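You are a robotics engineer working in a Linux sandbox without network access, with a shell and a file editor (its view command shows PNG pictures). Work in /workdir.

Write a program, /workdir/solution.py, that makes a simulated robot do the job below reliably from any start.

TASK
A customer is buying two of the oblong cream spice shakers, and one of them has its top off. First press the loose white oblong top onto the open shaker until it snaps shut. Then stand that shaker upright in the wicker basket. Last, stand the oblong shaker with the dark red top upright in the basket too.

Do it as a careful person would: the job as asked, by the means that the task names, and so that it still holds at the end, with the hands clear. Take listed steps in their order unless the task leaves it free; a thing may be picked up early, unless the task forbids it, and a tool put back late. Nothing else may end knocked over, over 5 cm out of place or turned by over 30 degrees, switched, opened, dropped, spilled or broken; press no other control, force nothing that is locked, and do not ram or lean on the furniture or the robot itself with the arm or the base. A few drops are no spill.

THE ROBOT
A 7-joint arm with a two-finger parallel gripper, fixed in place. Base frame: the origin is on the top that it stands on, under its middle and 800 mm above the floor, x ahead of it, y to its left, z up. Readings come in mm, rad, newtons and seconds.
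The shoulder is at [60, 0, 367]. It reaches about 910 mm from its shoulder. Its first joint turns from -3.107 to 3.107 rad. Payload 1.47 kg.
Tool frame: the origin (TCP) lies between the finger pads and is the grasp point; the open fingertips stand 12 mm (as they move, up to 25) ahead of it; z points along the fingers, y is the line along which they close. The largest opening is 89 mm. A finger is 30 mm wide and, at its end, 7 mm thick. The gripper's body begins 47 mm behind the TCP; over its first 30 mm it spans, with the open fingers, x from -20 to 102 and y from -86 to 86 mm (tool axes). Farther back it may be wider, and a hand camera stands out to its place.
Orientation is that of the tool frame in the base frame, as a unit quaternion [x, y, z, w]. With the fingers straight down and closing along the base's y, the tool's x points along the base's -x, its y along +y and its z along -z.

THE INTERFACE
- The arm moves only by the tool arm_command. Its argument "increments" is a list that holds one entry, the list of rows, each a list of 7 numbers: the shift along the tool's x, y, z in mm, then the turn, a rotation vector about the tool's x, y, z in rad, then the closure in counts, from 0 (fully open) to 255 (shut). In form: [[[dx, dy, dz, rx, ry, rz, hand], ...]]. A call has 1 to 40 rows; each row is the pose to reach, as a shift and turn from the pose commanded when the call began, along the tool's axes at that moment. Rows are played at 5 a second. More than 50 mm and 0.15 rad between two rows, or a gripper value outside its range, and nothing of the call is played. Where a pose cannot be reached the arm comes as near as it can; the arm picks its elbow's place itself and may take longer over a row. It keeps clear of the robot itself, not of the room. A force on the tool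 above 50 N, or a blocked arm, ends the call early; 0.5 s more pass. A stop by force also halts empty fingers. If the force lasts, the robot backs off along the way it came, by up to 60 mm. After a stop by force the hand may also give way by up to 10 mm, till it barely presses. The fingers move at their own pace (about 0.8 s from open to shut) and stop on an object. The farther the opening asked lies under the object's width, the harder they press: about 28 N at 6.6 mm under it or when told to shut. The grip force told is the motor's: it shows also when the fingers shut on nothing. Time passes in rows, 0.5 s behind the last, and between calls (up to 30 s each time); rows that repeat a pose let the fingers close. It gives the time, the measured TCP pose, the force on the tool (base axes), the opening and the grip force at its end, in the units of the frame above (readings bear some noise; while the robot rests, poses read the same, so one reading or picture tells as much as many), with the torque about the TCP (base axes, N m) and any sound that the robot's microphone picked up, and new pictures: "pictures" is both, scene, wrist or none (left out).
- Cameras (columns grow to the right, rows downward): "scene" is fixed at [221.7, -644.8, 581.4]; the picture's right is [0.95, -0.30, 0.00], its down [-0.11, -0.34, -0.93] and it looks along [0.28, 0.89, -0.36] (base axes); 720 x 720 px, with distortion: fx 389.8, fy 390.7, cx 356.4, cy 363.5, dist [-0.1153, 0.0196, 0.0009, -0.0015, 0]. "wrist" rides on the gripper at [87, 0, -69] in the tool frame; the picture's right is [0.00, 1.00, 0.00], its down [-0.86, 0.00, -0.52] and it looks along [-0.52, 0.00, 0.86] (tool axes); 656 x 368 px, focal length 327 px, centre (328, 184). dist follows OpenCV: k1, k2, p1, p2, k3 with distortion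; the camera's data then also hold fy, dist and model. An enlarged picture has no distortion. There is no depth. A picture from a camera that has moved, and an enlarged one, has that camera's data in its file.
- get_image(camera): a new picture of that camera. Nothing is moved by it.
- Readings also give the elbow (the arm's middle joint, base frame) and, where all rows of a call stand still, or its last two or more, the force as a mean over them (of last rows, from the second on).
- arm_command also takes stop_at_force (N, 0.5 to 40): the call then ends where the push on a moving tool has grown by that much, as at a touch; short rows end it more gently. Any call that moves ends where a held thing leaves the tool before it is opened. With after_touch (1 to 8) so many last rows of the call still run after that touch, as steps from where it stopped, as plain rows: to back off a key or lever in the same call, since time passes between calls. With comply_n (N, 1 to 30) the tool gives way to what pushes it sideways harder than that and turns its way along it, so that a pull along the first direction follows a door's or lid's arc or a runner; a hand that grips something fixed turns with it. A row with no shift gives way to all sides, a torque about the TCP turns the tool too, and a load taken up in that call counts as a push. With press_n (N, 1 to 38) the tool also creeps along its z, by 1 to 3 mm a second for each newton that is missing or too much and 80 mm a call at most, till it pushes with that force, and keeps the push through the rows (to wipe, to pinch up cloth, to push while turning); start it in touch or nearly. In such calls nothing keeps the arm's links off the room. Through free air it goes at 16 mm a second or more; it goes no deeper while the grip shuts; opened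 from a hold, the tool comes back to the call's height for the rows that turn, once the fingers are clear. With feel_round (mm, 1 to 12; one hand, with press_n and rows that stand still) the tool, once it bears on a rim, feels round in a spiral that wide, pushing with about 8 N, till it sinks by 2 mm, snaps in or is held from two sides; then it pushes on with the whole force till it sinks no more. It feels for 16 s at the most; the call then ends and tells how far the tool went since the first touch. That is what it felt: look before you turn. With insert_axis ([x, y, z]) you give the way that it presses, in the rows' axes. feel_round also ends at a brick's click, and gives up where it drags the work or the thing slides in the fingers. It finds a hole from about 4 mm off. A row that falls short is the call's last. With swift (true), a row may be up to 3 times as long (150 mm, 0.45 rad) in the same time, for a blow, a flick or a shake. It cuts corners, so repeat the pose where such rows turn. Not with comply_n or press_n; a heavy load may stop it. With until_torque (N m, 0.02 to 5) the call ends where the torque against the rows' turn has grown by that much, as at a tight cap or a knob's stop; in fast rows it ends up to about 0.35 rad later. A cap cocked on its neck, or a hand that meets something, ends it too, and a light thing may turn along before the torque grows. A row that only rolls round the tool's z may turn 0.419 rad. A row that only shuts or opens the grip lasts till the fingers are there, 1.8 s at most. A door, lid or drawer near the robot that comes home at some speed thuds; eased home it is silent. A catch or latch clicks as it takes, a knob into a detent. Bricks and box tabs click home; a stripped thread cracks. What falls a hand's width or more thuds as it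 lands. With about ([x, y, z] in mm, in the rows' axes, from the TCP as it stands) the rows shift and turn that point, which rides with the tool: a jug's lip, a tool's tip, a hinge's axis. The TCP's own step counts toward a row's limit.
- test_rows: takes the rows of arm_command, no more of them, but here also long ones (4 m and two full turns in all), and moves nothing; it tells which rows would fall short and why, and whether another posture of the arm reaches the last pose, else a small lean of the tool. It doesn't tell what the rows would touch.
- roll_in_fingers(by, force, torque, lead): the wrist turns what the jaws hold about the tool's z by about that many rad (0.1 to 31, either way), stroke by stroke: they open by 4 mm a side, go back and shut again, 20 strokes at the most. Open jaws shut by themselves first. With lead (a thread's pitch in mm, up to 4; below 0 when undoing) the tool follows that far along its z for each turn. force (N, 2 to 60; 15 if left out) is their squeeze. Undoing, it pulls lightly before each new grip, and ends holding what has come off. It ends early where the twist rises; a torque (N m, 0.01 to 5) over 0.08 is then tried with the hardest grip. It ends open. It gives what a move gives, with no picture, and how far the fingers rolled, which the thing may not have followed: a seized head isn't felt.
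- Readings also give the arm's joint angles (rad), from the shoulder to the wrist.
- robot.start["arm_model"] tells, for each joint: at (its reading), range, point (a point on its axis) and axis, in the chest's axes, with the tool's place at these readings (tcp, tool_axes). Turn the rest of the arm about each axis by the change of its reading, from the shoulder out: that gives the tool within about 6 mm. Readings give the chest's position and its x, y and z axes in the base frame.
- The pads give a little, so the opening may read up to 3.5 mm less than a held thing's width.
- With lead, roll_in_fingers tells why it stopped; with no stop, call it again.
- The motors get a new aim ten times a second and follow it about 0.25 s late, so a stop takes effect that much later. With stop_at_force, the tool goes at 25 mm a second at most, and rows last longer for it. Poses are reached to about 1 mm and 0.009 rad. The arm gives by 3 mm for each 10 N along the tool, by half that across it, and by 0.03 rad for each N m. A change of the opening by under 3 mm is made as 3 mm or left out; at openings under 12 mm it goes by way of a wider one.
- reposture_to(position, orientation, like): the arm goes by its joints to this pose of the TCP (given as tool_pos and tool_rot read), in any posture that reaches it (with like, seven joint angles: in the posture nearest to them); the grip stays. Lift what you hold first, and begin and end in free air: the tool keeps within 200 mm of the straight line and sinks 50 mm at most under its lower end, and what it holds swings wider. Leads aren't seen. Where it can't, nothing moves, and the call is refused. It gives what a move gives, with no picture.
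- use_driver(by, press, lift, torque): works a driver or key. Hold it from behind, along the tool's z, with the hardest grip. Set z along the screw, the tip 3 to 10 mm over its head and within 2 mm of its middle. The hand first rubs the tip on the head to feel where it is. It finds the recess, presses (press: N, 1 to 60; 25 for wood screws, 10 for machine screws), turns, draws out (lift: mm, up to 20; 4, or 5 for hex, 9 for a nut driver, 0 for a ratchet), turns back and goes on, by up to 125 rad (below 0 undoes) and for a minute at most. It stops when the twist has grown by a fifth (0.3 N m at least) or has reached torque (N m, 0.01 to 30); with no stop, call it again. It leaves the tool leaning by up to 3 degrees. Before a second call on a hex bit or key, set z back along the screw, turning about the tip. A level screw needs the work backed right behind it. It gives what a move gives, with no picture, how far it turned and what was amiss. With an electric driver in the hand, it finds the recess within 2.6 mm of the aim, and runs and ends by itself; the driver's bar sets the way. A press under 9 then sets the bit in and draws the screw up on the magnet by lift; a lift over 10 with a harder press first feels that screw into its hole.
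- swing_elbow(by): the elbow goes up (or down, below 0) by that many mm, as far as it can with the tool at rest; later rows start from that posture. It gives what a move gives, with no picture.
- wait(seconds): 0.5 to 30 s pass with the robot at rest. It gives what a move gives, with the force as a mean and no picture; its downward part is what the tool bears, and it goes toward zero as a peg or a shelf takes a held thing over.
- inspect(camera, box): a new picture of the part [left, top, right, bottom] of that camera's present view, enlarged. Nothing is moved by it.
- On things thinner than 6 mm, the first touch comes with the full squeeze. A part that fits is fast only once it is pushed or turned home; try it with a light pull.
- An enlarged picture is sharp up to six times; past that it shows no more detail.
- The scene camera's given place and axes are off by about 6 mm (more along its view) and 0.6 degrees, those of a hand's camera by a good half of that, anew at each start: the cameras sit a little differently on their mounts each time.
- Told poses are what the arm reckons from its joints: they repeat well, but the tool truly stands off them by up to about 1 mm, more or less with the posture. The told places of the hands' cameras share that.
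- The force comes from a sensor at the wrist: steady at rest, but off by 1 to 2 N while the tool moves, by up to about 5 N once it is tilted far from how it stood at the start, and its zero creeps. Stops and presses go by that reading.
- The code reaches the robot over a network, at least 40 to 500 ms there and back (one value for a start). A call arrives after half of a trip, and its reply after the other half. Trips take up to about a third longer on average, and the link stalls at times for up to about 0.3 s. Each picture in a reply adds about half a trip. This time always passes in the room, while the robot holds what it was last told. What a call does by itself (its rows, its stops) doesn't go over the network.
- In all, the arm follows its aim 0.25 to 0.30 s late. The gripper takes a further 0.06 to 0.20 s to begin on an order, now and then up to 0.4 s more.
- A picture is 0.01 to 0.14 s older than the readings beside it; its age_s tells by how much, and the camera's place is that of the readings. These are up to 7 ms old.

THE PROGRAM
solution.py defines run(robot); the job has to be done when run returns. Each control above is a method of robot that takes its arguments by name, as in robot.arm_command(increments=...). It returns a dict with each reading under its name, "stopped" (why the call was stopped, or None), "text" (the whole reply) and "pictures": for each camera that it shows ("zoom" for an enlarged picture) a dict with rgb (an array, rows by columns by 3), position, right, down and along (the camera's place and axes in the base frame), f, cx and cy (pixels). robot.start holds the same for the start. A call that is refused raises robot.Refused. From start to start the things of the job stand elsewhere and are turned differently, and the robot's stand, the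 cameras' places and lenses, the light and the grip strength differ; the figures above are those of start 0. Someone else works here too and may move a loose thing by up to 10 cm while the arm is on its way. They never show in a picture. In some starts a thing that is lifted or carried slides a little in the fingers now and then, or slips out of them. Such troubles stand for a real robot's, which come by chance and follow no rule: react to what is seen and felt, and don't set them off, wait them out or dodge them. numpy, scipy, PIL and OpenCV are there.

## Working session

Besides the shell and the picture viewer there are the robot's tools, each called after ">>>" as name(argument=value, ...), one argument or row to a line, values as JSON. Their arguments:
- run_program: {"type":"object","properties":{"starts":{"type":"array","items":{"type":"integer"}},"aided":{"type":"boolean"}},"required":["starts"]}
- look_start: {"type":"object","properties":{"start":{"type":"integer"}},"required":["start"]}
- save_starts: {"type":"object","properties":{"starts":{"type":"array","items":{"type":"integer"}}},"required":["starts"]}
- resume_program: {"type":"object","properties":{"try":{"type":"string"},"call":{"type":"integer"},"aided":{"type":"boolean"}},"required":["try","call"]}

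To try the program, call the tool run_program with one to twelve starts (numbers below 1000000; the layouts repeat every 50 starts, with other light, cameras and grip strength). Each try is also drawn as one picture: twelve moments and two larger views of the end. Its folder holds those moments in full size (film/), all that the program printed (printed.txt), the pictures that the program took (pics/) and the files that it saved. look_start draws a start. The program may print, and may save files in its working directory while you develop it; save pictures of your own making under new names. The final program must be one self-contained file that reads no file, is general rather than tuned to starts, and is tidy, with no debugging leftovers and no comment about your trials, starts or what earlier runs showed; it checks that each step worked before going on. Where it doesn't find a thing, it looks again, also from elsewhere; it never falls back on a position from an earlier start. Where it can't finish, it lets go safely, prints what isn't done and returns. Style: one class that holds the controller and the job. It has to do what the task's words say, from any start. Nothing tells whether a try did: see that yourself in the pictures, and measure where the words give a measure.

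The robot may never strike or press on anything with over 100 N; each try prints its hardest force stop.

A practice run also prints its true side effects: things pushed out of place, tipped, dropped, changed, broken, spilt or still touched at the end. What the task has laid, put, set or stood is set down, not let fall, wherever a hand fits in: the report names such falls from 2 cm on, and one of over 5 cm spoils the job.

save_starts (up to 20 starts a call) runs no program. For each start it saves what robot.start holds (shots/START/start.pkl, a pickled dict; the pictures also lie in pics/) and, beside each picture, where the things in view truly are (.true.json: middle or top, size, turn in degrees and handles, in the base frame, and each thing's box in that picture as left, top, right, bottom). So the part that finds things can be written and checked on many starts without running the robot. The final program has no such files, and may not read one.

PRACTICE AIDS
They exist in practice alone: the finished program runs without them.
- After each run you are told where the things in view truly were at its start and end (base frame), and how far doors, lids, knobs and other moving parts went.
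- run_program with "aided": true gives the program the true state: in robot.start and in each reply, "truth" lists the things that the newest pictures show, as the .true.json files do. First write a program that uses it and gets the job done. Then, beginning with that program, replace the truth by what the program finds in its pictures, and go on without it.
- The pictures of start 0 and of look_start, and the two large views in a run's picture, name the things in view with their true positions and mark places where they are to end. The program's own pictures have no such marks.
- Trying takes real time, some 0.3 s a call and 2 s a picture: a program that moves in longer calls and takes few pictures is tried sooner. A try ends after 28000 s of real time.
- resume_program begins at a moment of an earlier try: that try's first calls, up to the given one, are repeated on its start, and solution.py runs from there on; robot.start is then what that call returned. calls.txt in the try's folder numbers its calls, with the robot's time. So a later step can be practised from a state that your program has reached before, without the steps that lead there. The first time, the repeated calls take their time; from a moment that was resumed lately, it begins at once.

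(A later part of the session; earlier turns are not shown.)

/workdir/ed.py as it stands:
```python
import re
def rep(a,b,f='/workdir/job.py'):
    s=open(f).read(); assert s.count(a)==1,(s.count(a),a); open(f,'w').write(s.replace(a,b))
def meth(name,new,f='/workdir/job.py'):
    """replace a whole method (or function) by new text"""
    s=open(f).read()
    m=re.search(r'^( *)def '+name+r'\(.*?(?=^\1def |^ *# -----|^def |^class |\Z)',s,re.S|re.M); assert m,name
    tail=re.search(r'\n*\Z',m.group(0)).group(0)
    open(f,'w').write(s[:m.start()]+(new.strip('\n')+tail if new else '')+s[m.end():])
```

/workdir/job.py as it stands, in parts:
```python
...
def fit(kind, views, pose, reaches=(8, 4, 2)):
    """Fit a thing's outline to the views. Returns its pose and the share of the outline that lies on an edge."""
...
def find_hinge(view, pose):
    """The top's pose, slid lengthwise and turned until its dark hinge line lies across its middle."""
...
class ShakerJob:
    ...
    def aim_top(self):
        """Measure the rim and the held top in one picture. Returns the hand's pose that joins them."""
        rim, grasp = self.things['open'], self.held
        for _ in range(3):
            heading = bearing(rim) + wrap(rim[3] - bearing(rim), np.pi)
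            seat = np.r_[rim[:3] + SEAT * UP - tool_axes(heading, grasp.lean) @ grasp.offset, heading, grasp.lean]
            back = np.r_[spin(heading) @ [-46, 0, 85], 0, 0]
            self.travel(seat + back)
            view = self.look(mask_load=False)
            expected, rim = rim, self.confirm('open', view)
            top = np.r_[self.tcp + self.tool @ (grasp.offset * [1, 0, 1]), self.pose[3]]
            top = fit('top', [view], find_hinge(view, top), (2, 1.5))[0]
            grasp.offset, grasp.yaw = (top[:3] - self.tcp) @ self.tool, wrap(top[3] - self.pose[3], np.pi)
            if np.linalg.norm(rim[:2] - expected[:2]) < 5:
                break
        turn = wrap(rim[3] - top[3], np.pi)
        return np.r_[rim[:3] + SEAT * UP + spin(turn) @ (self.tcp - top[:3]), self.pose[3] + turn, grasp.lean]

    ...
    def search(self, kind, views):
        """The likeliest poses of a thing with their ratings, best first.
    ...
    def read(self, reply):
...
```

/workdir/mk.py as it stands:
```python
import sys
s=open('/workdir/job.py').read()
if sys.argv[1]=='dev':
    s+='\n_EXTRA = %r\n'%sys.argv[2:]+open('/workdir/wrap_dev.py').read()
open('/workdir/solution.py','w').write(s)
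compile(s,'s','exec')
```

View /tmp/a.png

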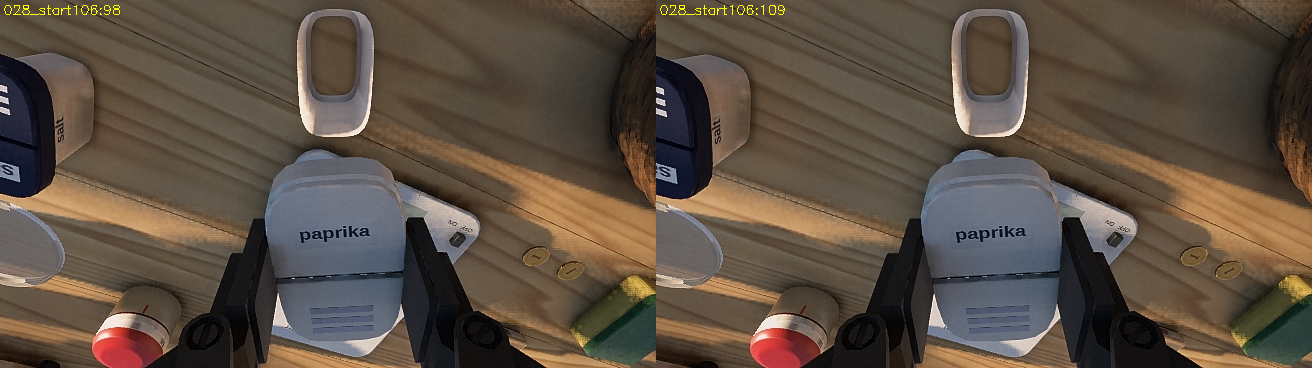

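```bash
cd /workdir && cat > t2.py <<'E'
import glob,re,numpy as np
rows=[]
for f in sorted(glob.glob('runs/019*/log.txt')+glob.glob('runs/02[0-8]*/log.txt')):
    L=open(f).read().splitlines()
    for i,l in enumerate(L):
        if '= aim_top' in l and 'fit top' in L[i-1] and 'truth' in L[i-3]:
            v=lambda s:np.array([float(x) for x in s.split()])
            a=re.findall(r'\[([^\]]*)\]',L[i-1]); h,t=v(a[0]),v(a[1]); q=float(L[i-1].split('q=')[1]); t[3]=np.radians(float(re.search(r'(-?[\d.]+)deg',L[i-1]).group(1)))
            r=v(re.findall(r'\[([^\]]*)\]',L[i-2])[1])
            m=re.search(r'TOP=\[([^\]]*)\] (-?[\d.]+)deg',L[i-3]); s=re.search(r'SH=\[([^\]]*)\] (-?[\d.]+)deg',L[i-3])
            if not m or not s: continue
            T=v(m.group(1).replace(',',' ')); S=v(s.group(1).replace(',',' ')); Ty=np.radians(float(m.group(2)))
            c,sn=np.cos(t[3]),np.sin(t[3]); R=np.array([[c,-sn],[sn,c]]); w=lambda x:np.degrees((x+np.pi/2)%np.pi-np.pi/2)
            er=r[:2]-S[:2]
            nxt=[x for x in L[i+1:i+4] if 'stop_at_force' in x]
            z=float(re.search(r'tcp \[[^,]*,[^,]*, ([^\]]*)',nxt[0]).group(1))-float(l.split()[6]) if nxt else np.nan
            rows.append((q,*((h[:2]-T[:2]-er)@R),w(h[3]-Ty),*((t[:2]-T[:2]-er)@R),w(t[3]-Ty),z,f[5:17]))
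A=np.array([r[:-1] for r in rows]); np.set_printoptions(precision=2,suppress=True,linewidth=150)
for name,m in (('high',A[:,0]>0.85),('low',A[:,0]<=0.85)):
    print(name,m.sum(),'mean',A[m,1:7].mean(0),'sd',A[m,1:7].std(0),'misses',(A[m,7]>3).sum())
for r in rows:
    if r[0]<=0.85 or r[7]>3: print(np.array(r[:-1]),r[-1])
E
python3 t2.py
```

```text
high 37 mean [-0.27  0.14 -0.27  0.04 -0.   -0.07] sd [2.19 0.52 0.64 0.85 0.36 0.33] misses 6
low 39 mean [-1.76 -0.07  0.59 -1.4  -0.04  0.33] sd [4.46 0.84 1.09 3.84 0.91 2.  ] misses 21
[ 0.49  0.36 -0.12  3.39 -0.22  0.28 -0.6   0.3 ] 019_start75/
[ 0.7   0.49 -1.77  0.27  1.67 -0.71  0.5   1.5 ] 019_start78/
[ 0.65  0.35 -0.07  0.74  0.57 -0.14  0.7   7.6 ] 019_start82/
[ 0.68  0.56  0.03  3.74 -0.15  0.13  0.6  -1.  ] 019_start82/
[ 0.47  1.09  0.54  0.35 -7.24 -1.74  2.6   8.4 ] 019_start83/
[  0.24  -8.31  -1.35   2.64 -11.17  -0.81   8.6    7.3 ] 019_start83/
[ 0.25 -7.54 -2.11 -0.79 -6.07 -1.89  0.9   7.7 ] 019_start83/
[ 0.28 -7.25 -2.29 -0.21 -5.55 -1.9   0.7   7.3 ] 019_start83/
[ 0.66  0.34  0.37  3.64 -0.05  0.51  0.2  -0.2 ] 019_start83/
[ 0.8   1.5   0.19  0.05  0.7  -0.    0.3   0.6 ] 020_start101
[ 0.85  0.77  0.64  0.31  0.28  0.71  0.   -0.1 ] 020_start102
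[ 0.66  0.35 -0.92  0.48 -0.24 -0.69  0.1   0.4 ] 020_start64/
[0.74 1.56 0.55 0.78 1.23 0.28 0.6  0.6 ] 020_start83/
[ 0.5  -0.04  0.22 -0.19  0.06  0.19 -1.4   0.9 ] 020_start84/
[ 0.98  0.08  1.2  -0.31  0.    0.71  0.3   7.1 ] 020_start86/
[0.45 0.75 1.19 0.97 0.71 0.32 0.3  0.6 ] 021_start75/
[ 0.51  0.46  0.48 -0.19  0.46  0.48 -0.7   0.6 ] 021_start84/
[ 0.76 -6.7   0.5   1.74 -2.16  1.12  0.6   8.4 ] 021_start87/
[ 0.83 -6.6  -0.32  0.59 -1.92  0.02 -0.3   3.9 ] 021_start87/
[  0.47 -11.6   -0.06  -0.26 -10.41   1.39  -2.7    3.7 ] 021_start87/
[  0.46 -12.57   0.29   0.17 -12.06   1.88  -1.6    3.8 ] 021_start87/
[ 0.89 -5.62 -0.46  0.17 -1.26 -0.3  -0.8   9.  ] 021_start87/
[ 0.86 -6.33 -0.56  1.17 -1.77 -0.4  -0.5   8.6 ] 021_start87/
[ 0.74 -5.8  -1.28  0.59 -1.62 -0.93 -1.1   8.7 ] 021_start87/
[ 0.86 -6.47 -0.01  0.02 -2.15 -0.18  0.4   8.8 ] 021_start87/
[ 0.56 -6.84 -0.79  0.02 -2.73 -0.97 -1.2   8.4 ] 021_start87/
[ 0.82 -6.55 -0.94  0.02 -2.09 -0.7  -1.6   8.5 ] 021_start87/
[ 0.48 -5.64  0.84  1.02 -2.06  1.05  2.1   8.4 ] 021_start87/
[ 0.77 -5.45 -0.23  0.45 -0.9   0.01 -1.    7.8 ] 021_start87/
[ 0.41  5.49 -0.51  0.88  3.17 -1.71  3.2   7.7 ] 021_start87/
[ 0.4   4.27  0.89  0.3   2.9   1.41 -2.3   7.4 ] 021_start87/
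[ 0.39  4.46 -0.61  1.45  2.96 -1.59  4.3   7.6 ] 021_start87/
[ 0.41  4.2  -0.17  0.88  2.21  0.07 -2.3   7.6 ] 021_start87/
[ 0.49 -7.38 -0.14 -0.12 -9.06  0.14  0.6   2.2 ] 021_start87/
[ 0.98  1.19  0.13 -0.88  0.7   0.07 -0.1   7.8 ] 021_start89/
[ 0.54  0.07 -0.12  0.23  0.37  0.2  -0.6   0.9 ] 025_start64/
[ 0.54  1.13  0.28 -0.19  0.33  0.73 -0.8   0.7 ] 026_start64/
[ 0.51  0.7   1.   -0.32  1.82  0.57  0.6   7.1 ] 028_start106
[ 0.4  -0.08  1.22 -0.31  0.19  0.12  2.1   7.1 ] 028_start106
[ 0.44  0.16  0.84 -0.73  0.74 -0.33  1.1   7.2 ] 028_start106
[ 0.45 -0.9   0.64 -0.31 -0.19 -0.12  1.4  -0.6 ] 028_start106
[ 0.98  2.1   0.25  0.18  0.55  0.18 -0.4   6.8 ] 028_start108
[ 0.8   0.63  0.05  0.04  0.12  0.07 -1.8   0.8 ] 028_start108
[ 0.61 -0.21  0.24  0.99  0.03  0.45  0.4   0.6 ] 028_start111
[ 0.6   1.02 -0.05 -0.2   0.66  0.55  0.4   0.5 ] 028_start114
```

```bash
cd /workdir && python3 - <<'E'
from ed import *
rep("""            top = np.r_[self.tcp + self.tool @ (grasp.offset * [1, 0, 1]), self.pose[3]]
            top = fit('top', [view], find_hinge(view, top), (2, 1.5))[0]
""","""            top = find_hinge(view, np.r_[self.tcp + self.tool @ (grasp.offset * [1, 0, 1]), self.pose[3]])
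            outlined, quality = fit('top', [view], top, (2, 1.5))
            top += quality * (outlined - top)  # against a pale background the outline counts for less
""")
E
python3 mk.py final; awk 'length>120{print FILENAME": "FNR}' solution.py; python3 -m pyflakes solution.py 2>&1 | head; python3 - <<'E'
import re
s=open('/workdir/solution.py').read()
for n in re.findall(r'def (\w+)',s)+re.findall(r'^([A-Z_]+) =',s,re.M):
    if len(re.findall(r'\b'+n+r'\b',s))<2: print('unused',n)
print(re.findall(r'#.*',s))
print('truth' in s, 'open(' in s, s.count('print('))
E
cp job.py job_v5.py
```

```text
python3.13: No module named pyflakes
unused __init__
['# the lean at which the hand camera looks straight down', '# rolled by half a turn at this lean, the hand turns a flat load well past upright', '# of the maps of the table', "# height of the top's lower edge where it sits loosely on the shaker", '# layers: (height, half length, half width) of rounded oblongs, the widest first; power: their squareness;', '# cue: what sets the thing off from the table; levels: the heights at which it is searched for;', '# hollow: half sizes of an inner edge; sure: the rating from which a find counts.', '# ---------------------------------------------------------------- geometry', '# ---------------------------------------------------------------- pictures', "# The fourth unknown is how much fatter the picture's blur makes the outline.", '# ------------------------------------------------------------ the job', '# against a pale background the outline counts for less', '# ------------------------------------------------------------ handling', '# ------------------------------------------------------------ planning', '# ------------------------------------------------------------ seeing', '#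 A neighbour may hide it from some sides.', '# ------------------------------------------------------------ the map of the table', '# Plain surfaces show no grain: they take the height of the nearest edges.', '# Flat things such as coins have sharp edges in all directions, the wood only along its grain.', '# ------------------------------------------------------------ moving']
False False 9
```

>>> run_program(
  starts=[116,117,118,119,120,121,122,123,124,125,126,127],
)

```text
start 116: the program ran to its end; ended at 292 s after 149 calls; force stops 0; side effects: none; picture: runs/029_start116/film.png
truly, at the start (base frame, mm): paprika-labeled shaker middle [716.0, -98.0, 30.0], turned 91.0 degrees; wicker basket middle [500.0, 0.0, 41.0], turned 0.0 degrees; pepper-labeled shaker middle [270.0, 20.0, 30.0], turned -90.0 degrees; pepper-labeled shaker flap middle [270.0, -4.0, 65.0], turned to -0.0 degrees (shut 0.0, open 120.0); pepper-labeled shaker top middle [270.0, 20.0, 59.0], turned -90.0 degrees
truly, at the end (base frame, mm): paprika-labeled shaker middle [539.0, 1.0, 37.0], turned 90.0 degrees; wicker basket middle [500.0, 0.0, 41.0], turned 0.0 degrees; pepper-labeled shaker middle [455.0, -1.0, 37.0], turned 91.0 degrees; pepper-labeled shaker flap middle [455.0, 23.0, 72.0], turned to -0.0 degrees (shut 0.0, open 120.0); pepper-labeled shaker top middle [455.0, -1.0, 66.0], turned 91.0 degrees; paprika-labeled shaker flap middle [539.0, 19.0, 72.0], turned to -0.0 degrees (shut 0.0, open 120.0); paprika-labeled shaker top middle [539.0, 1.0, 66.0], turned 91.0 degrees; coin middle [455.0, 160.0, 1.0], turned -20.0 degrees; coin middle [500.0, 160.0, 1.0], turned -90.0 degrees; sponge middle [360.0, 180.0, 16.0]; scale power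 switch middle [598.0, 164.0, 22.0], slid to 0.0 (shut 0.0, open 8.0); rubber stamp middle [460.0, 270.0, 39.0], turned 0.0 degrees; kitchen scale tare button middle [720.0, 164.0, 19.0], slid to -0.0 (shut 0.0, open 2.0); kitchen scale middle [665.0, 250.0, 9.0], turned 0.0 degrees; marker cap middle [449.0, 339.0, 10.0], turned 8.0 degrees; spray bottle middle [320.0, 350.0, 135.0], turned -80.0 degrees
truly, parts that move: pepper-labeled shaker flap turns from 0 (shut) to 120 (open) degrees: -0 at the start, -0 to -0 on the way, -0 at the end; scale power switch slides from 0 (shut) to 8 (open) mm: 0 at the start, 0 to 0 on the way, 0 at the end; spray bottle trigger turns from 0 (shut) to 20 (open) degrees: -0 at the start, -0 to -0 on the way, -0 at the end; paprika-labeled shaker flap turns from 0 (shut) to 120 (open) degrees: -0 at the start, -0 to -0 on the way, -0 at the end; salt-labeled shaker flap turns from 0 (shut) to 120 (open) degrees: -0 at the start, -0 to -0 on the way, -0 at the end; kitchen scale tare button slides from 0 (shut) to 2 (open) mm: -0 at the start, -0 to -0 on the way, -0 at the end; cash box key turns from 0 (shut) to 90 (open) degrees: 0 at the start, 0 to 0 on the way, 0 at the end; dial turns from 0 (shut) to 355 (open) degrees: 0 at the start, 0 to 0 on the way, 0 at the end
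Done.

start 117: the program ran to its end; ended at 492 s after 255 calls; force stops 0; side effects: none; picture: runs/029_start117/film.png
truly, at the start (base frame, mm): paprika-labeled shaker middle [759.0, -74.0, 30.0], turned -124.0 degrees; wicker basket middle [500.0, 0.0, 41.0], turned 0.0 degrees; pepper-labeled shaker middle [270.0, 20.0, 30.0], turned -90.0 degrees; spray bottle trigger middle [314.0, 386.0, 225.0], turned to -0.0 degrees (shut 0.0, open 20.0); pepper-labeled shaker top middle [270.0, 20.0, 59.0], turned -90.0 degrees; pepper-labeled shaker flap middle [270.0, -4.0, 65.0], turned to -0.0 degrees (shut 0.0, open 120.0); sponge middle [360.0, 180.0, 16.0]; spray bottle middle [320.0, 350.0, 135.0], turned -80.0 degrees; coin middle [455.0, 160.0, 1.0], turned -20.0 degrees; rubber stamp middle [460.0, 270.0, 39.0], turned 0.0 degrees; coin middle [500.0, 160.0, 1.0], turned -90.0 degrees; scale power switch middle [598.0, 164.0, 22.0], slid to 0.0 (shut 0.0, open 8.0); marker cap middle [449.0, 339.0, 10.0], turned 8.0 degrees
truly, at the end (base frame, mm): paprika-labeled shaker middle [539.0, -1.0, 37.0], turned -89.0 degrees; wicker basket middle [500.0, 0.0, 41.0], turned 0.0 degrees; pepper-labeled shaker middle [456.0, 1.0, 37.0], turned -92.0 degrees; pepper-labeled shaker flap middle [456.0, -22.0, 72.0], turned to -0.0 degrees (shut 0.0, open 120.0); pepper-labeled shaker top middle [456.0, 1.0, 66.0], turned -92.0 degrees; paprika-labeled shaker flap middle [539.0, -20.0, 72.0], turned to -0.0 degrees (shut 0.0, open 120.0); paprika-labeled shaker top middle [539.0, -1.0, 66.0], turned -90.0 degrees; coin middle [455.0, 160.0, 1.0], turned -20.0 degrees; coin middle [500.0, 160.0, 1.0], turned -90.0 degrees; sponge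 middle [360.0, 180.0, 16.0]; rubber stamp middle [460.0, 270.0, 39.0], turned 0.0 degrees; kitchen scale tare button middle [720.0, 164.0, 19.0], slid to -0.0 (shut 0.0, open 2.0); kitchen scale middle [665.0, 250.0, 9.0], turned 0.0 degrees; marker cap middle [449.0, 339.0, 10.0], turned 8.0 degrees; spray bottle middle [320.0, 350.0, 135.0], turned -80.0 degrees; spray bottle trigger middle [314.0, 386.0, 225.0], turned to -0.0 degrees (shut 0.0, open 20.0)
truly, parts that move: spray bottle trigger turns from 0 (shut) to 20 (open) degrees: -0 at the start, -0 to -0 on the way, -0 at the end; pepper-labeled shaker flap turns from 0 (shut) to 120 (open) degrees: -0 at the start, -0 to -0 on the way, -0 at the end; scale power switch slides from 0 (shut) to 8 (open) mm: 0 at the start, 0 to 0 on the way, 0 at the end; paprika-labeled shaker flap turns from 0 (shut) to 120 (open) degrees: -0 at the start, -0 to 0.2 on the way, -0 at the end; salt-labeled shaker flap turns from 0 (shut) to 120 (open) degrees: -0 at the start, -0 to -0 on the way, -0 at the end; kitchen scale tare button slides from 0 (shut) to 2 (open) mm: -0 at the start, -0 to -0 on the way, -0 at the end; cash box key turns from 0 (shut) to 90 (open) degrees: 0 at the start, 0 to 0 on the way, 0 at the end; dial turns from 0 (shut) to 355 (open) degrees: 0 at the start, 0 to 0 on the way, 0 at the end
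Trouble: the white top slipped out of the fingers
Done.

start 118: the program ran to its end; ended at 390 s after 224 calls; force stops 0; side effects: none; picture: runs/029_start118/film.png
truly, at the start (base frame, mm): paprika-labeled shaker middle [894.0, -77.0, 30.0], turned -63.0 degrees; wicker basket middle [486.0, -17.0, 41.0], turned 179.0 degrees; pepper-labeled shaker middle [270.0, 20.0, 30.0], turned -90.0 degrees; spray bottle trigger middle [314.0, 386.0, 225.0], turned to -0.0 degrees (shut 0.0, open 20.0); spray bottle middle [320.0, 350.0, 135.0], turned -80.0 degrees; rubber stamp middle [460.0, 270.0, 39.0], turned 0.0 degrees; sponge middle [360.0, 180.0, 16.0]; coin middle [455.0, 160.0, 1.0], turned -20.0 degrees; pepper-labeled shaker top middle [270.0, 20.0, 59.0], turned -90.0 degrees; coin middle [500.0, 160.0, 1.0], turned -90.0 degrees; marker cap middle [449.0, 339.0, 10.0], turned 8.0 degrees; pepper-labeled shaker flap middle [270.0, -4.0, 65.0], turned to -0.0 degrees (shut 0.0, open 120.0); scale power switch middle [598.0, 164.0, 22.0], slid to 0.0 (shut 0.0, open 8.0); marker pen middle [442.0, 390.0, 9.0], turned 8.0 degrees; ink pad middle [190.0, 310.0, 7.0], turned -90.0 degrees; kitchen scale middle [665.0, 250.0, 9.0], turned 0.0 degrees
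truly, at the end (base frame, mm): paprika-labeled shaker middle [959.0, -71.0, 30.0], turned -66.0 degrees; wicker basket middle [486.0, -17.0, 41.0], turned 179.0 degrees; pepper-labeled shaker middle [270.0, 20.0, 30.0], turned -90.0 degrees; paprika-labeled shaker flap middle [840.0, 1.0, 14.0], turned to -0.0 degrees (shut 0.0, open 120.0); paprika-labeled shaker top middle [840.0, 20.0, 8.0], turned -90.0 degrees; salt-labeled shaker flap middle [916.0, 170.0, 65.0], turned to -0.0 degrees (shut 0.0, open 120.0); salt-labeled shaker top middle [915.0, 190.0, 59.0], turned -86.0 degrees; salt-labeled shaker middle [915.0, 190.0, 30.0], turned -86.0 degrees; serving bowl middle [1065.0, 210.0, 30.0], turned -90.0 degrees; kitchen scale middle [665.0, 250.0, 9.0], turned 0.0 degrees
truly, parts that move: spray bottle trigger turns from 0 (shut) to 20 (open) degrees: -0 at the start, -0 to -0 on the way, -0 at the end; pepper-labeled shaker flap turns from 0 (shut) to 120 (open) degrees: -0 at the start, -0 to -0 on the way, -0 at the end; scale power switch slides from 0 (shut) to 8 (open) mm: 0 at the start, 0 to 0 on the way, 0 at the end; paprika-labeled shaker flap turns from 0 (shut) to 120 (open) degrees: -0 at the start, -0 to -0 on the way, -0 at the end; salt-labeled shaker flap turns from 0 (shut) to 120 (open) degrees: -0 at the start, -0 to -0 on the way, -0 at the end; kitchen scale tare button slides from 0 (shut) to 2 (open) mm: -0 at the start, -0 to -0 on the way, -0 at the end; cash box key turns from 0 (shut) to 90 (open) degrees: 0 at the start, 0 to 0 on the way, 0 at the end; dial turns from 0 (shut) to 355 (open) degrees: 0 at the start, 0 to 0 on the way, 0 at the end
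Trouble: missed the open shaker
Trouble: the open shaker is out of reach
Trouble: the open shaker is out of reach
Trouble: the open shaker is out of reach
Trouble: the open shaker is out of reach
Trouble: the open shaker is out of reach
Trouble: the open shaker is out of reach
Trouble: the open shaker is out of reach
Not done: press the white top onto the open shaker; stand the white-topped shaker in the basket; stand the red-topped shaker in the basket

start 119: the program ran to its end; ended at 271 s after 148 calls; force stops 0; side effects: none; picture: runs/029_start119/film.png
truly, at the start (base frame, mm): paprika-labeled shaker middle [742.0, -29.0, 30.0], turned -130.0 degrees; wicker basket middle [503.0, -55.0, 41.0], turned -168.0 degrees; pepper-labeled shaker middle [270.0, 20.0, 30.0], turned -90.0 degrees; spray bottle middle [320.0, 350.0, 135.0], turned -80.0 degrees; rubber stamp middle [460.0, 270.0, 39.0], turned 0.0 degrees; sponge middle [360.0, 180.0, 16.0]; coin middle [455.0, 160.0, 1.0], turned -20.0 degrees; marker cap middle [449.0, 339.0, 10.0], turned 8.0 degrees; coin middle [500.0, 160.0, 1.0], turned -90.0 degrees; pepper-labeled shaker top middle [270.0, 20.0, 59.0], turned -90.0 degrees; marker pen middle [442.0, 390.0, 9.0], turned 8.0 degrees; scale power switch middle [598.0, 164.0, 22.0], slid to 0.0 (shut 0.0, open 8.0); pepper-labeled shaker flap middle [270.0, -4.0, 65.0], turned to -0.0 degrees (shut 0.0, open 120.0); ink pad middle [190.0, 310.0, 7.0], turned -90.0 degrees; kitchen scale middle [665.0, 250.0, 9.0], turned 0.0 degrees; cash box key middle [630.0, 457.0, 37.0], turned to 0.0 degrees (shut 0.0, open 90.0)
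truly, at the end (base frame, mm): paprika-labeled shaker middle [543.0, -48.0, 37.0], turned 102.0 degrees; wicker basket middle [503.0, -55.0, 41.0], turned -169.0 degrees; pepper-labeled shaker middle [460.0, -63.0, 37.0], turned 101.0 degrees; pepper-labeled shaker flap middle [455.0, -40.0, 72.0], turned to -0.0 degrees (shut 0.0, open 120.0); pepper-labeled shaker top middle [460.0, -63.0, 66.0], turned 101.0 degrees; paprika-labeled shaker flap middle [540.0, -29.0, 72.0], turned to -0.0 degrees (shut 0.0, open 120.0); paprika-labeled shaker top middle [543.0, -48.0, 66.0], turned 101.0 degrees; coin middle [455.0, 160.0, 1.0], turned -20.0 degrees; coin middle [500.0, 160.0, 1.0], turned -90.0 degrees; scale power switch middle [598.0, 164.0, 22.0], slid to 0.0 (shut 0.0, open 8.0); sponge middle [360.0, 180.0, 16.0]; rubber stamp middle [460.0, 270.0, 39.0], turned 0.0 degrees; kitchen scale tare button middle [720.0, 164.0, 19.0], slid to -0.0 (shut 0.0, open 2.0); kitchen scale middle [665.0, 250.0, 9.0], turned 0.0 degrees
truly, parts that move: scale power switch slides from 0 (shut) to 8 (open) mm: 0 at the start, 0 to 0 on the way, 0 at the end; pepper-labeled shaker flap turns from 0 (shut) to 120 (open) degrees: -0 at the start, -0 to -0 on the way, -0 at the end; cash box key turns from 0 (shut) to 90 (open) degrees: 0 at the start, 0 to 0 on the way, 0 at the end; paprika-labeled shaker flap turns from 0 (shut) to 120 (open) degrees: -0 at the start, -0 to -0 on the way, -0 at the end; salt-labeled shaker flap turns from 0 (shut) to 120 (open) degrees: -0 at the start, -0 to -0 on the way, -0 at the end; kitchen scale tare button slides from 0 (shut) to 2 (open) mm: -0 at the start, -0 to -0 on the way, -0 at the end; dial turns from 0 (shut) to 355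 (open) degrees: 0 at the start, 0 to 0 on the way, 0 at the end; cash box lid turns from 0 (shut) to 105 (open) degrees: -0 at the start, -0 to -0 on the way, -0 at the end
Done.

start 120: the program ran to its end; ended at 270 s after 152 calls; force stops 0; side effects: none; picture: runs/029_start120/film.png
truly, at the start (base frame, mm): paprika-labeled shaker middle [660.0, -45.0, 30.0], turned 76.0 degrees; wicker basket middle [487.0, -42.0, 41.0], turned 78.0 degrees; pepper-labeled shaker middle [270.0, 20.0, 30.0], turned -90.0 degrees; spray bottle middle [320.0, 350.0, 135.0], turned -80.0 degrees; rubber stamp middle [460.0, 270.0, 39.0], turned 0.0 degrees; marker cap middle [449.0, 339.0, 10.0], turned 8.0 degrees; marker pen middle [442.0, 390.0, 9.0], turned 8.0 degrees; sponge middle [360.0, 180.0, 16.0]; paper bag middle [250.0, 570.0, 98.0]; ink pad middle [190.0, 310.0, 7.0], turned -90.0 degrees; coin middle [455.0, 160.0, 1.0], turned -20.0 degrees; price card middle [195.0, 435.0, 0.0], turned 0.0 degrees; coin middle [500.0, 160.0, 1.0], turned -90.0 degrees; cash box key middle [630.0, 457.0, 37.0], turned to 0.0 degrees (shut 0.0, open 90.0); scale power switch middle [598.0, 164.0, 22.0], slid to 0.0 (shut 0.0, open 8.0); cash box lid middle [630.0, 547.0, 76.0], turned to -0.0 degrees (shut 0.0, open 105.0)
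truly, at the end (base frame, mm): paprika-labeled shaker middle [476.0, -83.0, 37.0], turned -11.0 degrees; wicker basket middle [487.0, -42.0, 41.0], turned 78.0 degrees; pepper-labeled shaker middle [493.0, -1.0, 37.0], turned 169.0 degrees; pepper-labeled shaker flap middle [470.0, 3.0, 72.0], turned to -0.0 degrees (shut 0.0, open 120.0); pepper-labeled shaker top middle [493.0, -1.0, 66.0], turned 169.0 degrees; paprika-labeled shaker flap middle [458.0, -79.0, 72.0], turned to -0.0 degrees (shut 0.0, open 120.0); paprika-labeled shaker top middle [476.0, -83.0, 66.0], turned 169.0 degrees; coin middle [455.0, 160.0, 1.0], turned -20.0 degrees; coin middle [500.0, 160.0, 1.0], turned -90.0 degrees; scale power switch middle [598.0, 164.0, 22.0], slid to 0.0 (shut 0.0, open 8.0); sponge middle [360.0, 180.0, 16.0]; rubber stamp middle [460.0, 270.0, 39.0], turned 0.0 degrees; kitchen scale middle [665.0, 250.0, 9.0], turned 0.0 degrees; spray bottle middle [320.0, 350.0, 135.0], turned -80.0 degrees
truly, parts that move: cash box key turns from 0 (shut) to 90 (open) degrees: 0 at the start, 0 to 0 on the way, 0 at the end; scale power switch slides from 0 (shut) to 8 (open) mm: 0 at the start, 0 to 0 on the way, 0 at the end; cash box lid turns from 0 (shut) to 105 (open) degrees: -0 at the start, -0 to -0 on the way, -0 at the end; pepper-labeled shaker flap turns from 0 (shut) to 120 (open) degrees: -0 at the start, -0 to -0 on the way, -0 at the end; paprika-labeled shaker flap turns from 0 (shut) to 120 (open) degrees: -0 at the start, -0 to -0 on the way, -0 at the end; salt-labeled shaker flap turns from 0 (shut) to 120 (open) degrees: -0 at the start, -0 to -0 on the way, -0 at the end; kitchen scale tare button slides from 0 (shut) to 2 (open) mm: -0 at the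 start, -0 to -0 on the way, -0 at the end; dial turns from 0 (shut) to 355 (open) degrees: 0 at the start, 0 to 0 on the way, 0 at the end
Done.

start 121: the program ran to its end; ended at 294 s after 143 calls; force stops 0; side effects: none; picture: runs/029_start121/film.png
truly, at the start (base frame, mm): paprika-labeled shaker middle [678.0, -123.0, 30.0], turned -139.0 degrees; wicker basket middle [459.0, -26.0, 41.0], turned -95.0 degrees; pepper-labeled shaker middle [270.0, 20.0, 30.0], turned -90.0 degrees; pepper-labeled shaker flap middle [270.0, -4.0, 65.0], turned to -0.0 degrees (shut 0.0, open 120.0); pepper-labeled shaker top middle [270.0, 20.0, 59.0], turned -90.0 degrees
truly, at the end (base frame, mm): paprika-labeled shaker middle [452.0, -69.0, 37.0], turned 174.0 degrees; wicker basket middle [459.0, -26.0, 41.0], turned -95.0 degrees; pepper-labeled shaker middle [461.0, 15.0, 37.0], turned 175.0 degrees; pepper-labeled shaker flap middle [437.0, 17.0, 72.0], turned to -0.0 degrees (shut 0.0, open 120.0); pepper-labeled shaker top middle [461.0, 15.0, 66.0], turned 175.0 degrees; paprika-labeled shaker flap middle [434.0, -67.0, 72.0], turned to -0.0 degrees (shut 0.0, open 120.0); paprika-labeled shaker top middle [452.0, -69.0, 66.0], turned 174.0 degrees; coin middle [455.0, 160.0, 1.0], turned -20.0 degrees; coin middle [500.0, 160.0, 1.0], turned -90.0 degrees; scale power switch middle [598.0, 164.0, 22.0], slid to 0.0 (shut 0.0, open 8.0); sponge middle [360.0, 180.0, 16.0]; rubber stamp middle [460.0, 270.0, 39.0], turned 0.0 degrees; kitchen scale middle [665.0, 250.0, 9.0], turned 0.0 degrees; spray bottle middle [320.0, 350.0, 135.0], turned -80.0 degrees
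truly, parts that move: pepper-labeled shaker flap turns from 0 (shut) to 120 (open) degrees: -0 at the start, -0 to -0 on the way, -0 at the end; scale power switch slides from 0 (shut) to 8 (open) mm: 0 at the start, 0 to 0 on the way, 0 at the end; paprika-labeled shaker flap turns from 0 (shut) to 120 (open) degrees: -0 at the start, -0 to -0 on the way, -0 at the end; salt-labeled shaker flap turns from 0 (shut) to 120 (open) degrees: -0 at the start, -0 to -0 on the way, -0 at the end; kitchen scale tare button slides from 0 (shut) to 2 (open) mm: -0 at the start, -0 to -0 on the way, -0 at the end; cash box key turns from 0 (shut) to 90 (open) degrees: 0 at the start, 0 to 0 on the way, 0 at the end; dial turns from 0 (shut) to 355 (open) degrees: 0 at the start, 0 to 0 on the way, 0 at the end; cash box lid turns from 0 (shut) to 105 (open) degrees: -0 at the start, -0 to -0 on the way, -0 at the end
Done.

start 122: the program ran to its end; ended at 308 s after 188 calls; force stops 0; side effects: none; picture: runs/029_start122/film.png
truly, at the start (base frame, mm): paprika-labeled shaker middle [860.0, -107.0, 30.0], turned 26.0 degrees; wicker basket middle [580.0, -36.0, 41.0], turned -109.0 degrees; pepper-labeled shaker middle [270.0, 20.0, 30.0], turned -90.0 degrees; pepper-labeled shaker flap middle [270.0, -4.0, 65.0], turned to -0.0 degrees (shut 0.0, open 120.0); pepper-labeled shaker top middle [270.0, 20.0, 59.0], turned -90.0 degrees; coin middle [455.0, 160.0, 1.0], turned -20.0 degrees; coin middle [500.0, 160.0, 1.0], turned -90.0 degrees; sponge middle [360.0, 180.0, 16.0]; scale power switch middle [598.0, 164.0, 22.0], slid to 0.0 (shut 0.0, open 8.0); rubber stamp middle [460.0, 270.0, 39.0], turned 0.0 degrees; spray bottle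 trigger middle [314.0, 386.0, 225.0], turned to -0.0 degrees (shut 0.0, open 20.0); spray bottle middle [320.0, 350.0, 135.0], turned -80.0 degrees; kitchen scale tare button middle [720.0, 164.0, 19.0], slid to -0.0 (shut 0.0, open 2.0); kitchen scale middle [665.0, 250.0, 9.0], turned 0.0 degrees
truly, at the end (base frame, mm): paprika-labeled shaker middle [592.0, 3.0, 37.0], turned -19.0 degrees; wicker basket middle [580.0, -36.0, 41.0], turned -109.0 degrees; pepper-labeled shaker middle [567.0, -78.0, 37.0], turned 163.0 degrees; pepper-labeled shaker flap middle [544.0, -71.0, 72.0], turned to -0.0 degrees (shut 0.0, open 120.0); pepper-labeled shaker top middle [567.0, -77.0, 66.0], turned 163.0 degrees; paprika-labeled shaker flap middle [574.0, 9.0, 72.0], turned to -0.0 degrees (shut 0.0, open 120.0); paprika-labeled shaker top middle [592.0, 3.0, 66.0], turned 162.0 degrees; scale power switch middle [598.0, 164.0, 22.0], slid to 0.0 (shut 0.0, open 8.0); coin middle [500.0, 160.0, 1.0], turned -90.0 degrees; coin middle [455.0, 160.0, 1.0], turned -20.0 degrees; sponge middle [360.0, 180.0, 16.0]; kitchen scale tare button middle [720.0, 164.0, 19.0], slid to -0.0 (shut 0.0, open 2.0); rubber stamp middle [460.0, 270.0, 39.0], turned 0.0 degrees; kitchen scale middle [665.0, 250.0, 9.0], turned 0.0 degrees
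truly, parts that move: pepper-labeled shaker flap turns from 0 (shut) to 120 (open) degrees: -0 at the start, -0 to -0 on the way, -0 at the end; scale power switch slides from 0 (shut) to 8 (open) mm: 0 at the start, 0 to 0 on the way, 0 at the end; spray bottle trigger turns from 0 (shut) to 20 (open) degrees: -0 at the start, -0 to -0 on the way, -0 at the end; kitchen scale tare button slides from 0 (shut) to 2 (open) mm: -0 at the start, -0 to -0 on the way, -0 at the end; paprika-labeled shaker flap turns from 0 (shut) to 120 (open) degrees: -0 at the start, -0 to -0 on the way, -0 at the end; salt-labeled shaker flap turns from 0 (shut) to 120 (open) degrees: -0 at the start, -0 to -0 on the way, -0 at the end; cash box key turns from 0 (shut) to 90 (open) degrees: 0 at the start, 0 to 0 on the way, 0 at the end; dial turns from 0 (shut) to 355 (open) degrees: 0 at the start, 0 to 0 on the way, 0 at the end
Done.

start 123: the program ran to its end; ended at 229 s after 146 calls; force stops 0; side effects: none; picture: runs/029_start123/film.png
truly, at the start (base frame, mm): paprika-labeled shaker middle [712.0, -17.0, 30.0], turned -28.0 degrees; wicker basket middle [468.0, -39.0, 41.0], turned 21.0 degrees; pepper-labeled shaker middle [270.0, 20.0, 30.0], turned -90.0 degrees; pepper-labeled shaker flap middle [270.0, -4.0, 65.0], turned to -0.0 degrees (shut 0.0, open 120.0); pepper-labeled shaker top middle [270.0, 20.0, 59.0], turned -90.0 degrees
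truly, at the end (base frame, mm): paprika-labeled shaker middle [505.0, -22.0, 37.0], turned -66.0 degrees; wicker basket middle [468.0, -39.0, 41.0], turned 21.0 degrees; pepper-labeled shaker middle [429.0, -55.0, 37.0], turned 113.0 degrees; pepper-labeled shaker top middle [429.0, -55.0, 66.0], turned 113.0 degrees; pepper-labeled shaker flap middle [419.0, -33.0, 72.0], turned to -0.0 degrees (shut 0.0, open 120.0); paprika-labeled shaker flap middle [498.0, -5.0, 72.0], turned to -0.0 degrees (shut 0.0, open 120.0); paprika-labeled shaker top middle [505.0, -22.0, 66.0], turned 113.0 degrees; coin middle [455.0, 160.0, 1.0], turned -20.0 degrees; coin middle [500.0, 160.0, 1.0], turned -90.0 degrees; sponge middle [360.0, 180.0, 16.0]; rubber stamp middle [460.0, 270.0, 39.0], turned 0.0 degrees; kitchen scale tare button middle [720.0, 164.0, 19.0], slid to -0.0 (shut 0.0, open 2.0); kitchen scale middle [665.0, 250.0, 9.0], turned 0.0 degrees; spray bottle middle [320.0, 350.0, 135.0], turned -80.0 degrees
truly, parts that move: pepper-labeled shaker flap turns from 0 (shut) to 120 (open) degrees: -0 at the start, -0 to -0 on the way, -0 at the end; scale power switch slides from 0 (shut) to 8 (open) mm: 0 at the start, 0 to 0 on the way, 0 at the end; spray bottle trigger turns from 0 (shut) to 20 (open) degrees: -0 at the start, -0 to -0 on the way, -0 at the end; paprika-labeled shaker flap turns from 0 (shut) to 120 (open) degrees: -0 at the start, -0 to -0 on the way, -0 at the end; salt-labeled shaker flap turns from 0 (shut) to 120 (open) degrees: -0 at the start, -0 to -0 on the way, -0 at the end; kitchen scale tare button slides from 0 (shut) to 2 (open) mm: -0 at the start, -0 to -0 on the way, -0 at the end; cash box key turns from 0 (shut) to 90 (open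) degrees: 0 at the start, 0 to 0 on the way, 0 at the end; dial turns from 0 (shut) to 355 (open) degrees: 0 at the start, 0 to 0 on the way, 0 at the end
Done.

start 124: the program ran to its end; ended at 273 s after 165 calls; force stops 0; side effects: none; picture: runs/029_start124/film.png
truly, at the start (base frame, mm): paprika-labeled shaker middle [827.0, 239.0, 30.0], turned -151.0 degrees; wicker basket middle [594.0, -47.0, 41.0], turned 166.0 degrees; pepper-labeled shaker middle [270.0, 20.0, 30.0], turned -90.0 degrees; pepper-labeled shaker flap middle [270.0, -4.0, 65.0], turned to -0.0 degrees (shut 0.0, open 120.0); pepper-labeled shaker top middle [270.0, 20.0, 59.0], turned -90.0 degrees; scale power switch middle [598.0, 164.0, 22.0], slid to 0.0 (shut 0.0, open 8.0); coin middle [500.0, 160.0, 1.0], turned -90.0 degrees; coin middle [455.0, 160.0, 1.0], turned -20.0 degrees; sponge middle [360.0, 180.0, 16.0]; rubber stamp middle [460.0, 270.0, 39.0], turned 0.0 degrees; spray bottle middle [320.0, 350.0, 135.0], turned -80.0 degrees
truly, at the end (base frame, mm): paprika-labeled shaker middle [631.0, -57.0, 37.0], turned -105.0 degrees; wicker basket middle [594.0, -47.0, 41.0], turned 166.0 degrees; pepper-labeled shaker middle [550.0, -37.0, 37.0], turned -105.0 degrees; pepper-labeled shaker flap middle [544.0, -60.0, 72.0], turned to -0.0 degrees (shut 0.0, open 120.0); pepper-labeled shaker top middle [550.0, -37.0, 66.0], turned -105.0 degrees; paprika-labeled shaker flap middle [626.0, -75.0, 72.0], turned to -0.0 degrees (shut 0.0, open 120.0); paprika-labeled shaker top middle [631.0, -57.0, 66.0], turned -104.0 degrees; coin middle [500.0, 160.0, 1.0], turned -90.0 degrees; scale power switch middle [598.0, 164.0, 22.0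], slid to 0.0 (shut 0.0, open 8.0); coin middle [455.0, 160.0, 1.0], turned -20.0 degrees; sponge middle [360.0, 180.0, 16.0]; kitchen scale tare button middle [720.0, 164.0, 19.0], slid to -0.0 (shut 0.0, open 2.0); rubber stamp middle [460.0, 270.0, 39.0], turned 0.0 degrees; kitchen scale middle [665.0, 250.0, 9.0], turned 0.0 degrees; spray bottle middle [320.0, 350.0, 135.0], turned -80.0 degrees
truly, parts that move: pepper-labeled shaker flap turns from 0 (shut) to 120 (open) degrees: -0 at the start, -0 to -0 on the way, -0 at the end; scale power switch slides from 0 (shut) to 8 (open) mm: 0 at the start, 0 to 0 on the way, 0 at the end; paprika-labeled shaker flap turns from 0 (shut) to 120 (open) degrees: -0 at the start, -0 to 0.1 on the way, -0 at the end; salt-labeled shaker flap turns from 0 (shut) to 120 (open) degrees: -0 at the start, -0 to -0 on the way, -0 at the end; kitchen scale tare button slides from 0 (shut) to 2 (open) mm: -0 at the start, -0 to -0 on the way, -0 at the end; cash box key turns from 0 (shut) to 90 (open) degrees: 0 at the start, 0 to 0 on the way, 0 at the end; dial turns from 0 (shut) to 355 (open) degrees: 0 at the start, 0 to 0 on the way, 0 at the end; cash box lid turns from 0 (shut) to 105 (open) degrees: -0 at the start, -0 to -0 on the way, -0 at the end
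Done.

start 125: the program ran to its end; ended at 253 s after 147 calls; force stops 0; side effects: none; picture: runs/029_start125/film.png
truly, at the start (base frame, mm): paprika-labeled shaker middle [757.0, -40.0, 30.0], turned -68.0 degrees; wicker basket middle [501.0, -41.0, 41.0], turned 178.0 degrees; pepper-labeled shaker middle [270.0, 20.0, 30.0], turned -90.0 degrees; spray bottle trigger middle [314.0, 386.0, 225.0], turned to -0.0 degrees (shut 0.0, open 20.0); pepper-labeled shaker top middle [270.0, 20.0, 59.0], turned -90.0 degrees; pepper-labeled shaker flap middle [270.0, -4.0, 65.0], turned to -0.0 degrees (shut 0.0, open 120.0); sponge middle [360.0, 180.0, 16.0]; spray bottle middle [320.0, 350.0, 135.0], turned -80.0 degrees; coin middle [455.0, 160.0, 1.0], turned -20.0 degrees; rubber stamp middle [460.0, 270.0, 39.0], turned 0.0 degrees; coin middle [500.0, 160.0, 1.0], turned -90.0 degrees; scale power switch middle [598.0, 164.0, 22.0], slid to 0.0 (shut 0.0, open 8.0)
truly, at the end (base frame, mm): paprika-labeled shaker middle [540.0, -43.0, 37.0], turned -93.0 degrees; wicker basket middle [501.0, -41.0, 41.0], turned 178.0 degrees; pepper-labeled shaker middle [456.0, -38.0, 37.0], turned 88.0 degrees; pepper-labeled shaker flap middle [457.0, -14.0, 72.0], turned to -0.0 degrees (shut 0.0, open 120.0); pepper-labeled shaker top middle [456.0, -38.0, 66.0], turned 88.0 degrees; paprika-labeled shaker flap middle [541.0, -24.0, 72.0], turned to -0.0 degrees (shut 0.0, open 120.0); paprika-labeled shaker top middle [540.0, -43.0, 66.0], turned 87.0 degrees; coin middle [455.0, 160.0, 1.0], turned -20.0 degrees; coin middle [500.0, 160.0, 1.0], turned -90.0 degrees; scale power switch middle [598.0, 164.0, 22.0], slid to 0.0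 (shut 0.0, open 8.0); sponge middle [360.0, 180.0, 16.0]; rubber stamp middle [460.0, 270.0, 39.0], turned 0.0 degrees; kitchen scale middle [665.0, 250.0, 9.0], turned 0.0 degrees; marker cap middle [449.0, 339.0, 10.0], turned 8.0 degrees; spray bottle middle [320.0, 350.0, 135.0], turned -80.0 degrees
truly, parts that move: spray bottle trigger turns from 0 (shut) to 20 (open) degrees: -0 at the start, -0 to -0 on the way, -0 at the end; pepper-labeled shaker flap turns from 0 (shut) to 120 (open) degrees: -0 at the start, -0 to -0 on the way, -0 at the end; scale power switch slides from 0 (shut) to 8 (open) mm: 0 at the start, 0 to 0 on the way, 0 at the end; paprika-labeled shaker flap turns from 0 (shut) to 120 (open) degrees: -0 at the start, -0 to -0 on the way, -0 at the end; salt-labeled shaker flap turns from 0 (shut) to 120 (open) degrees: -0 at the start, -0 to -0 on the way, -0 at the end; kitchen scale tare button slides from 0 (shut) to 2 (open) mm: -0 at the start, -0 to -0 on the way, -0 at the end; cash box key turns from 0 (shut) to 90 (open) degrees: 0 at the start, 0 to 0 on the way, 0 at the end; dial turns from 0 (shut) to 355 (open) degrees: 0 at the start, 0 to 0 on the way, 0 at the end
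Done.

start 126: the program ran to its end; ended at 341 s after 203 calls; force stops 0; side effects: none; picture: runs/029_start126/film.png
truly, at the start (base frame, mm): paprika-labeled shaker middle [835.0, -84.0, 30.0], turned 48.0 degrees; wicker basket middle [490.0, -34.0, 41.0], turned 171.0 degrees; pepper-labeled shaker middle [270.0, 20.0, 30.0], turned -90.0 degrees; pepper-labeled shaker top middle [270.0, 20.0, 59.0], turned -90.0 degrees; pepper-labeled shaker flap middle [270.0, -4.0, 65.0], turned to -0.0 degrees (shut 0.0, open 120.0); coin middle [455.0, 160.0, 1.0], turned -20.0 degrees; coin middle [500.0, 160.0, 1.0], turned -90.0 degrees; sponge middle [360.0, 180.0, 16.0]; scale power switch middle [598.0, 164.0, 22.0], slid to 0.0 (shut 0.0, open 8.0); rubber stamp middle [460.0, 270.0, 39.0], turned 0.0 degrees; spray bottle trigger middle [314.0, 386.0, 225.0], turned to -0.0 degrees (shut 0.0, open 20.0); spray bottle middle [320.0, 350.0, 135.0], turned -80.0 degrees; marker cap middle [449.0, 339.0, 10.0], turned 8.0 degrees; kitchen scale tare button middle [720.0, 164.0, 19.0], slid to -0.0 (shut 0.0, open 2.0); kitchen scale middle [665.0, 250.0, 9.0], turned 0.0 degrees; marker pen middle [442.0, 390.0, 9.0], turned 8.0 degrees
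truly, at the end (base frame, mm): paprika-labeled shaker middle [530.0, -43.0, 37.0], turned 80.0 degrees; wicker basket middle [490.0, -34.0, 41.0], turned 171.0 degrees; pepper-labeled shaker middle [446.0, -28.0, 37.0], turned -100.0 degrees; pepper-labeled shaker flap middle [442.0, -51.0, 72.0], turned to -0.0 degrees (shut 0.0, open 120.0); pepper-labeled shaker top middle [446.0, -28.0, 66.0], turned -100.0 degrees; paprika-labeled shaker flap middle [527.0, -61.0, 72.0], turned to -0.0 degrees (shut 0.0, open 120.0); paprika-labeled shaker top middle [530.0, -43.0, 66.0], turned -100.0 degrees; coin middle [455.0, 160.0, 1.0], turned -20.0 degrees; coin middle [500.0, 160.0, 1.0], turned -90.0 degrees; sponge middle [360.0, 180.0, 16.0]; scale power switch middle [598.0, 164.0, 22.0], slid to 0.0 (shut 0.0, open 8.0); rubber stamp middle [460.0, 270.0, 39.0], turned 0.0 degrees; kitchen scale middle [665.0, 250.0, 9.0], turned 0.0 degrees; spray bottle middle [320.0, 350.0, 135.0], turned -80.0 degrees; marker cap middle [449.0, 339.0, 10.0], turned 8.0 degrees; spray bottle trigger middle [314.0, 386.0, 225.0], turned to -0.0 degrees (shut 0.0, open 20.0)
truly, parts that move: pepper-labeled shaker flap turns from 0 (shut) to 120 (open) degrees: -0 at the start, -0 to -0 on the way, -0 at the end; scale power switch slides from 0 (shut) to 8 (open) mm: 0 at the start, 0 to 0 on the way, 0 at the end; spray bottle trigger turns from 0 (shut) to 20 (open) degrees: -0 at the start, -0 to -0 on the way, -0 at the end; kitchen scale tare button slides from 0 (shut) to 2 (open) mm: -0 at the start, -0 to -0 on the way, -0 at the end; paprika-labeled shaker flap turns from 0 (shut) to 120 (open) degrees: -0 at the start, -0 to -0 on the way, -0 at the end; salt-labeled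 shaker flap turns from 0 (shut) to 120 (open) degrees: -0 at the start, -0 to -0 on the way, -0 at the end; cash box key turns from 0 (shut) to 90 (open) degrees: 0 at the start, 0 to 0 on the way, 0 at the end; dial turns from 0 (shut) to 355 (open) degrees: 0 at the start, 0 to 0 on the way, 0 at the end
Trouble: the open shaker is not where it was
Done.

start 127: the program ran to its end; ended at 283 s after 174 calls; force stops 0; side effects: none; picture: runs/029_start127/film.png
truly, at the start (base frame, mm): paprika-labeled shaker middle [833.0, -99.0, 30.0], turned 150.0 degrees; wicker basket middle [576.0, -44.0, 41.0], turned -161.0 degrees; pepper-labeled shaker middle [270.0, 20.0, 30.0], turned -90.0 degrees; pepper-labeled shaker flap middle [270.0, -4.0, 65.0], turned to -0.0 degrees (shut 0.0, open 120.0); pepper-labeled shaker top middle [270.0, 20.0, 59.0], turned -90.0 degrees
truly, at the end (base frame, mm): paprika-labeled shaker middle [615.0, -1.0, 37.0], turned 113.0 degrees; wicker basket middle [579.0, -16.0, 41.0], turned -155.0 degrees; pepper-labeled shaker middle [540.0, -33.0, 37.0], turned 112.0 degrees; pepper-labeled shaker flap middle [531.0, -11.0, 72.0], turned to -0.0 degrees (shut 0.0, open 120.0); pepper-labeled shaker top middle [540.0, -33.0, 66.0], turned 112.0 degrees; paprika-labeled shaker flap middle [608.0, 16.0, 72.0], turned to -0.0 degrees (shut 0.0, open 120.0); paprika-labeled shaker top middle [615.0, -1.0, 66.0], turned 113.0 degrees; coin middle [500.0, 160.0, 1.0], turned -90.0 degrees; coin middle [455.0, 160.0, 1.0], turned -20.0 degrees; scale power switch middle [598.0, 164.0, 22.0], slid to 0.0 (shut 0.0, open 8.0); sponge middle [360.0, 180.0, 16.0]; kitchen scale tare button middle [720.0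, 164.0, 19.0], slid to -0.0 (shut 0.0, open 2.0); rubber stamp middle [460.0, 270.0, 39.0], turned 0.0 degrees; kitchen scale middle [665.0, 250.0, 9.0], turned 0.0 degrees; marker cap middle [449.0, 339.0, 10.0], turned 8.0 degrees; spray bottle middle [320.0, 350.0, 135.0], turned -80.0 degrees
truly, parts that move: pepper-labeled shaker flap turns from 0 (shut) to 120 (open) degrees: -0 at the start, -0 to -0 on the way, -0 at the end; scale power switch slides from 0 (shut) to 8 (open) mm: 0 at the start, 0 to 0 on the way, 0 at the end; spray bottle trigger turns from 0 (shut) to 20 (open) degrees: -0 at the start, -0 to -0 on the way, -0 at the end; paprika-labeled shaker flap turns from 0 (shut) to 120 (open) degrees: -0 at the start, -0 to -0 on the way, -0 at the end; salt-labeled shaker flap turns from 0 (shut) to 120 (open) degrees: -0 at the start, -0 to -0 on the way, -0 at the end; kitchen scale tare button slides from 0 (shut) to 2 (open) mm: -0 at the start, -0 to -0 on the way, -0 at the end; cash box key turns from 0 (shut) to 90 (open) degrees: 0 at the start, 0 to 0 on the way, 0 at the end; dial turns from 0 (shut) to 355 (open) degrees: 0 at the start, 0 to 0 on the way, 0 at the end
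Done.
```

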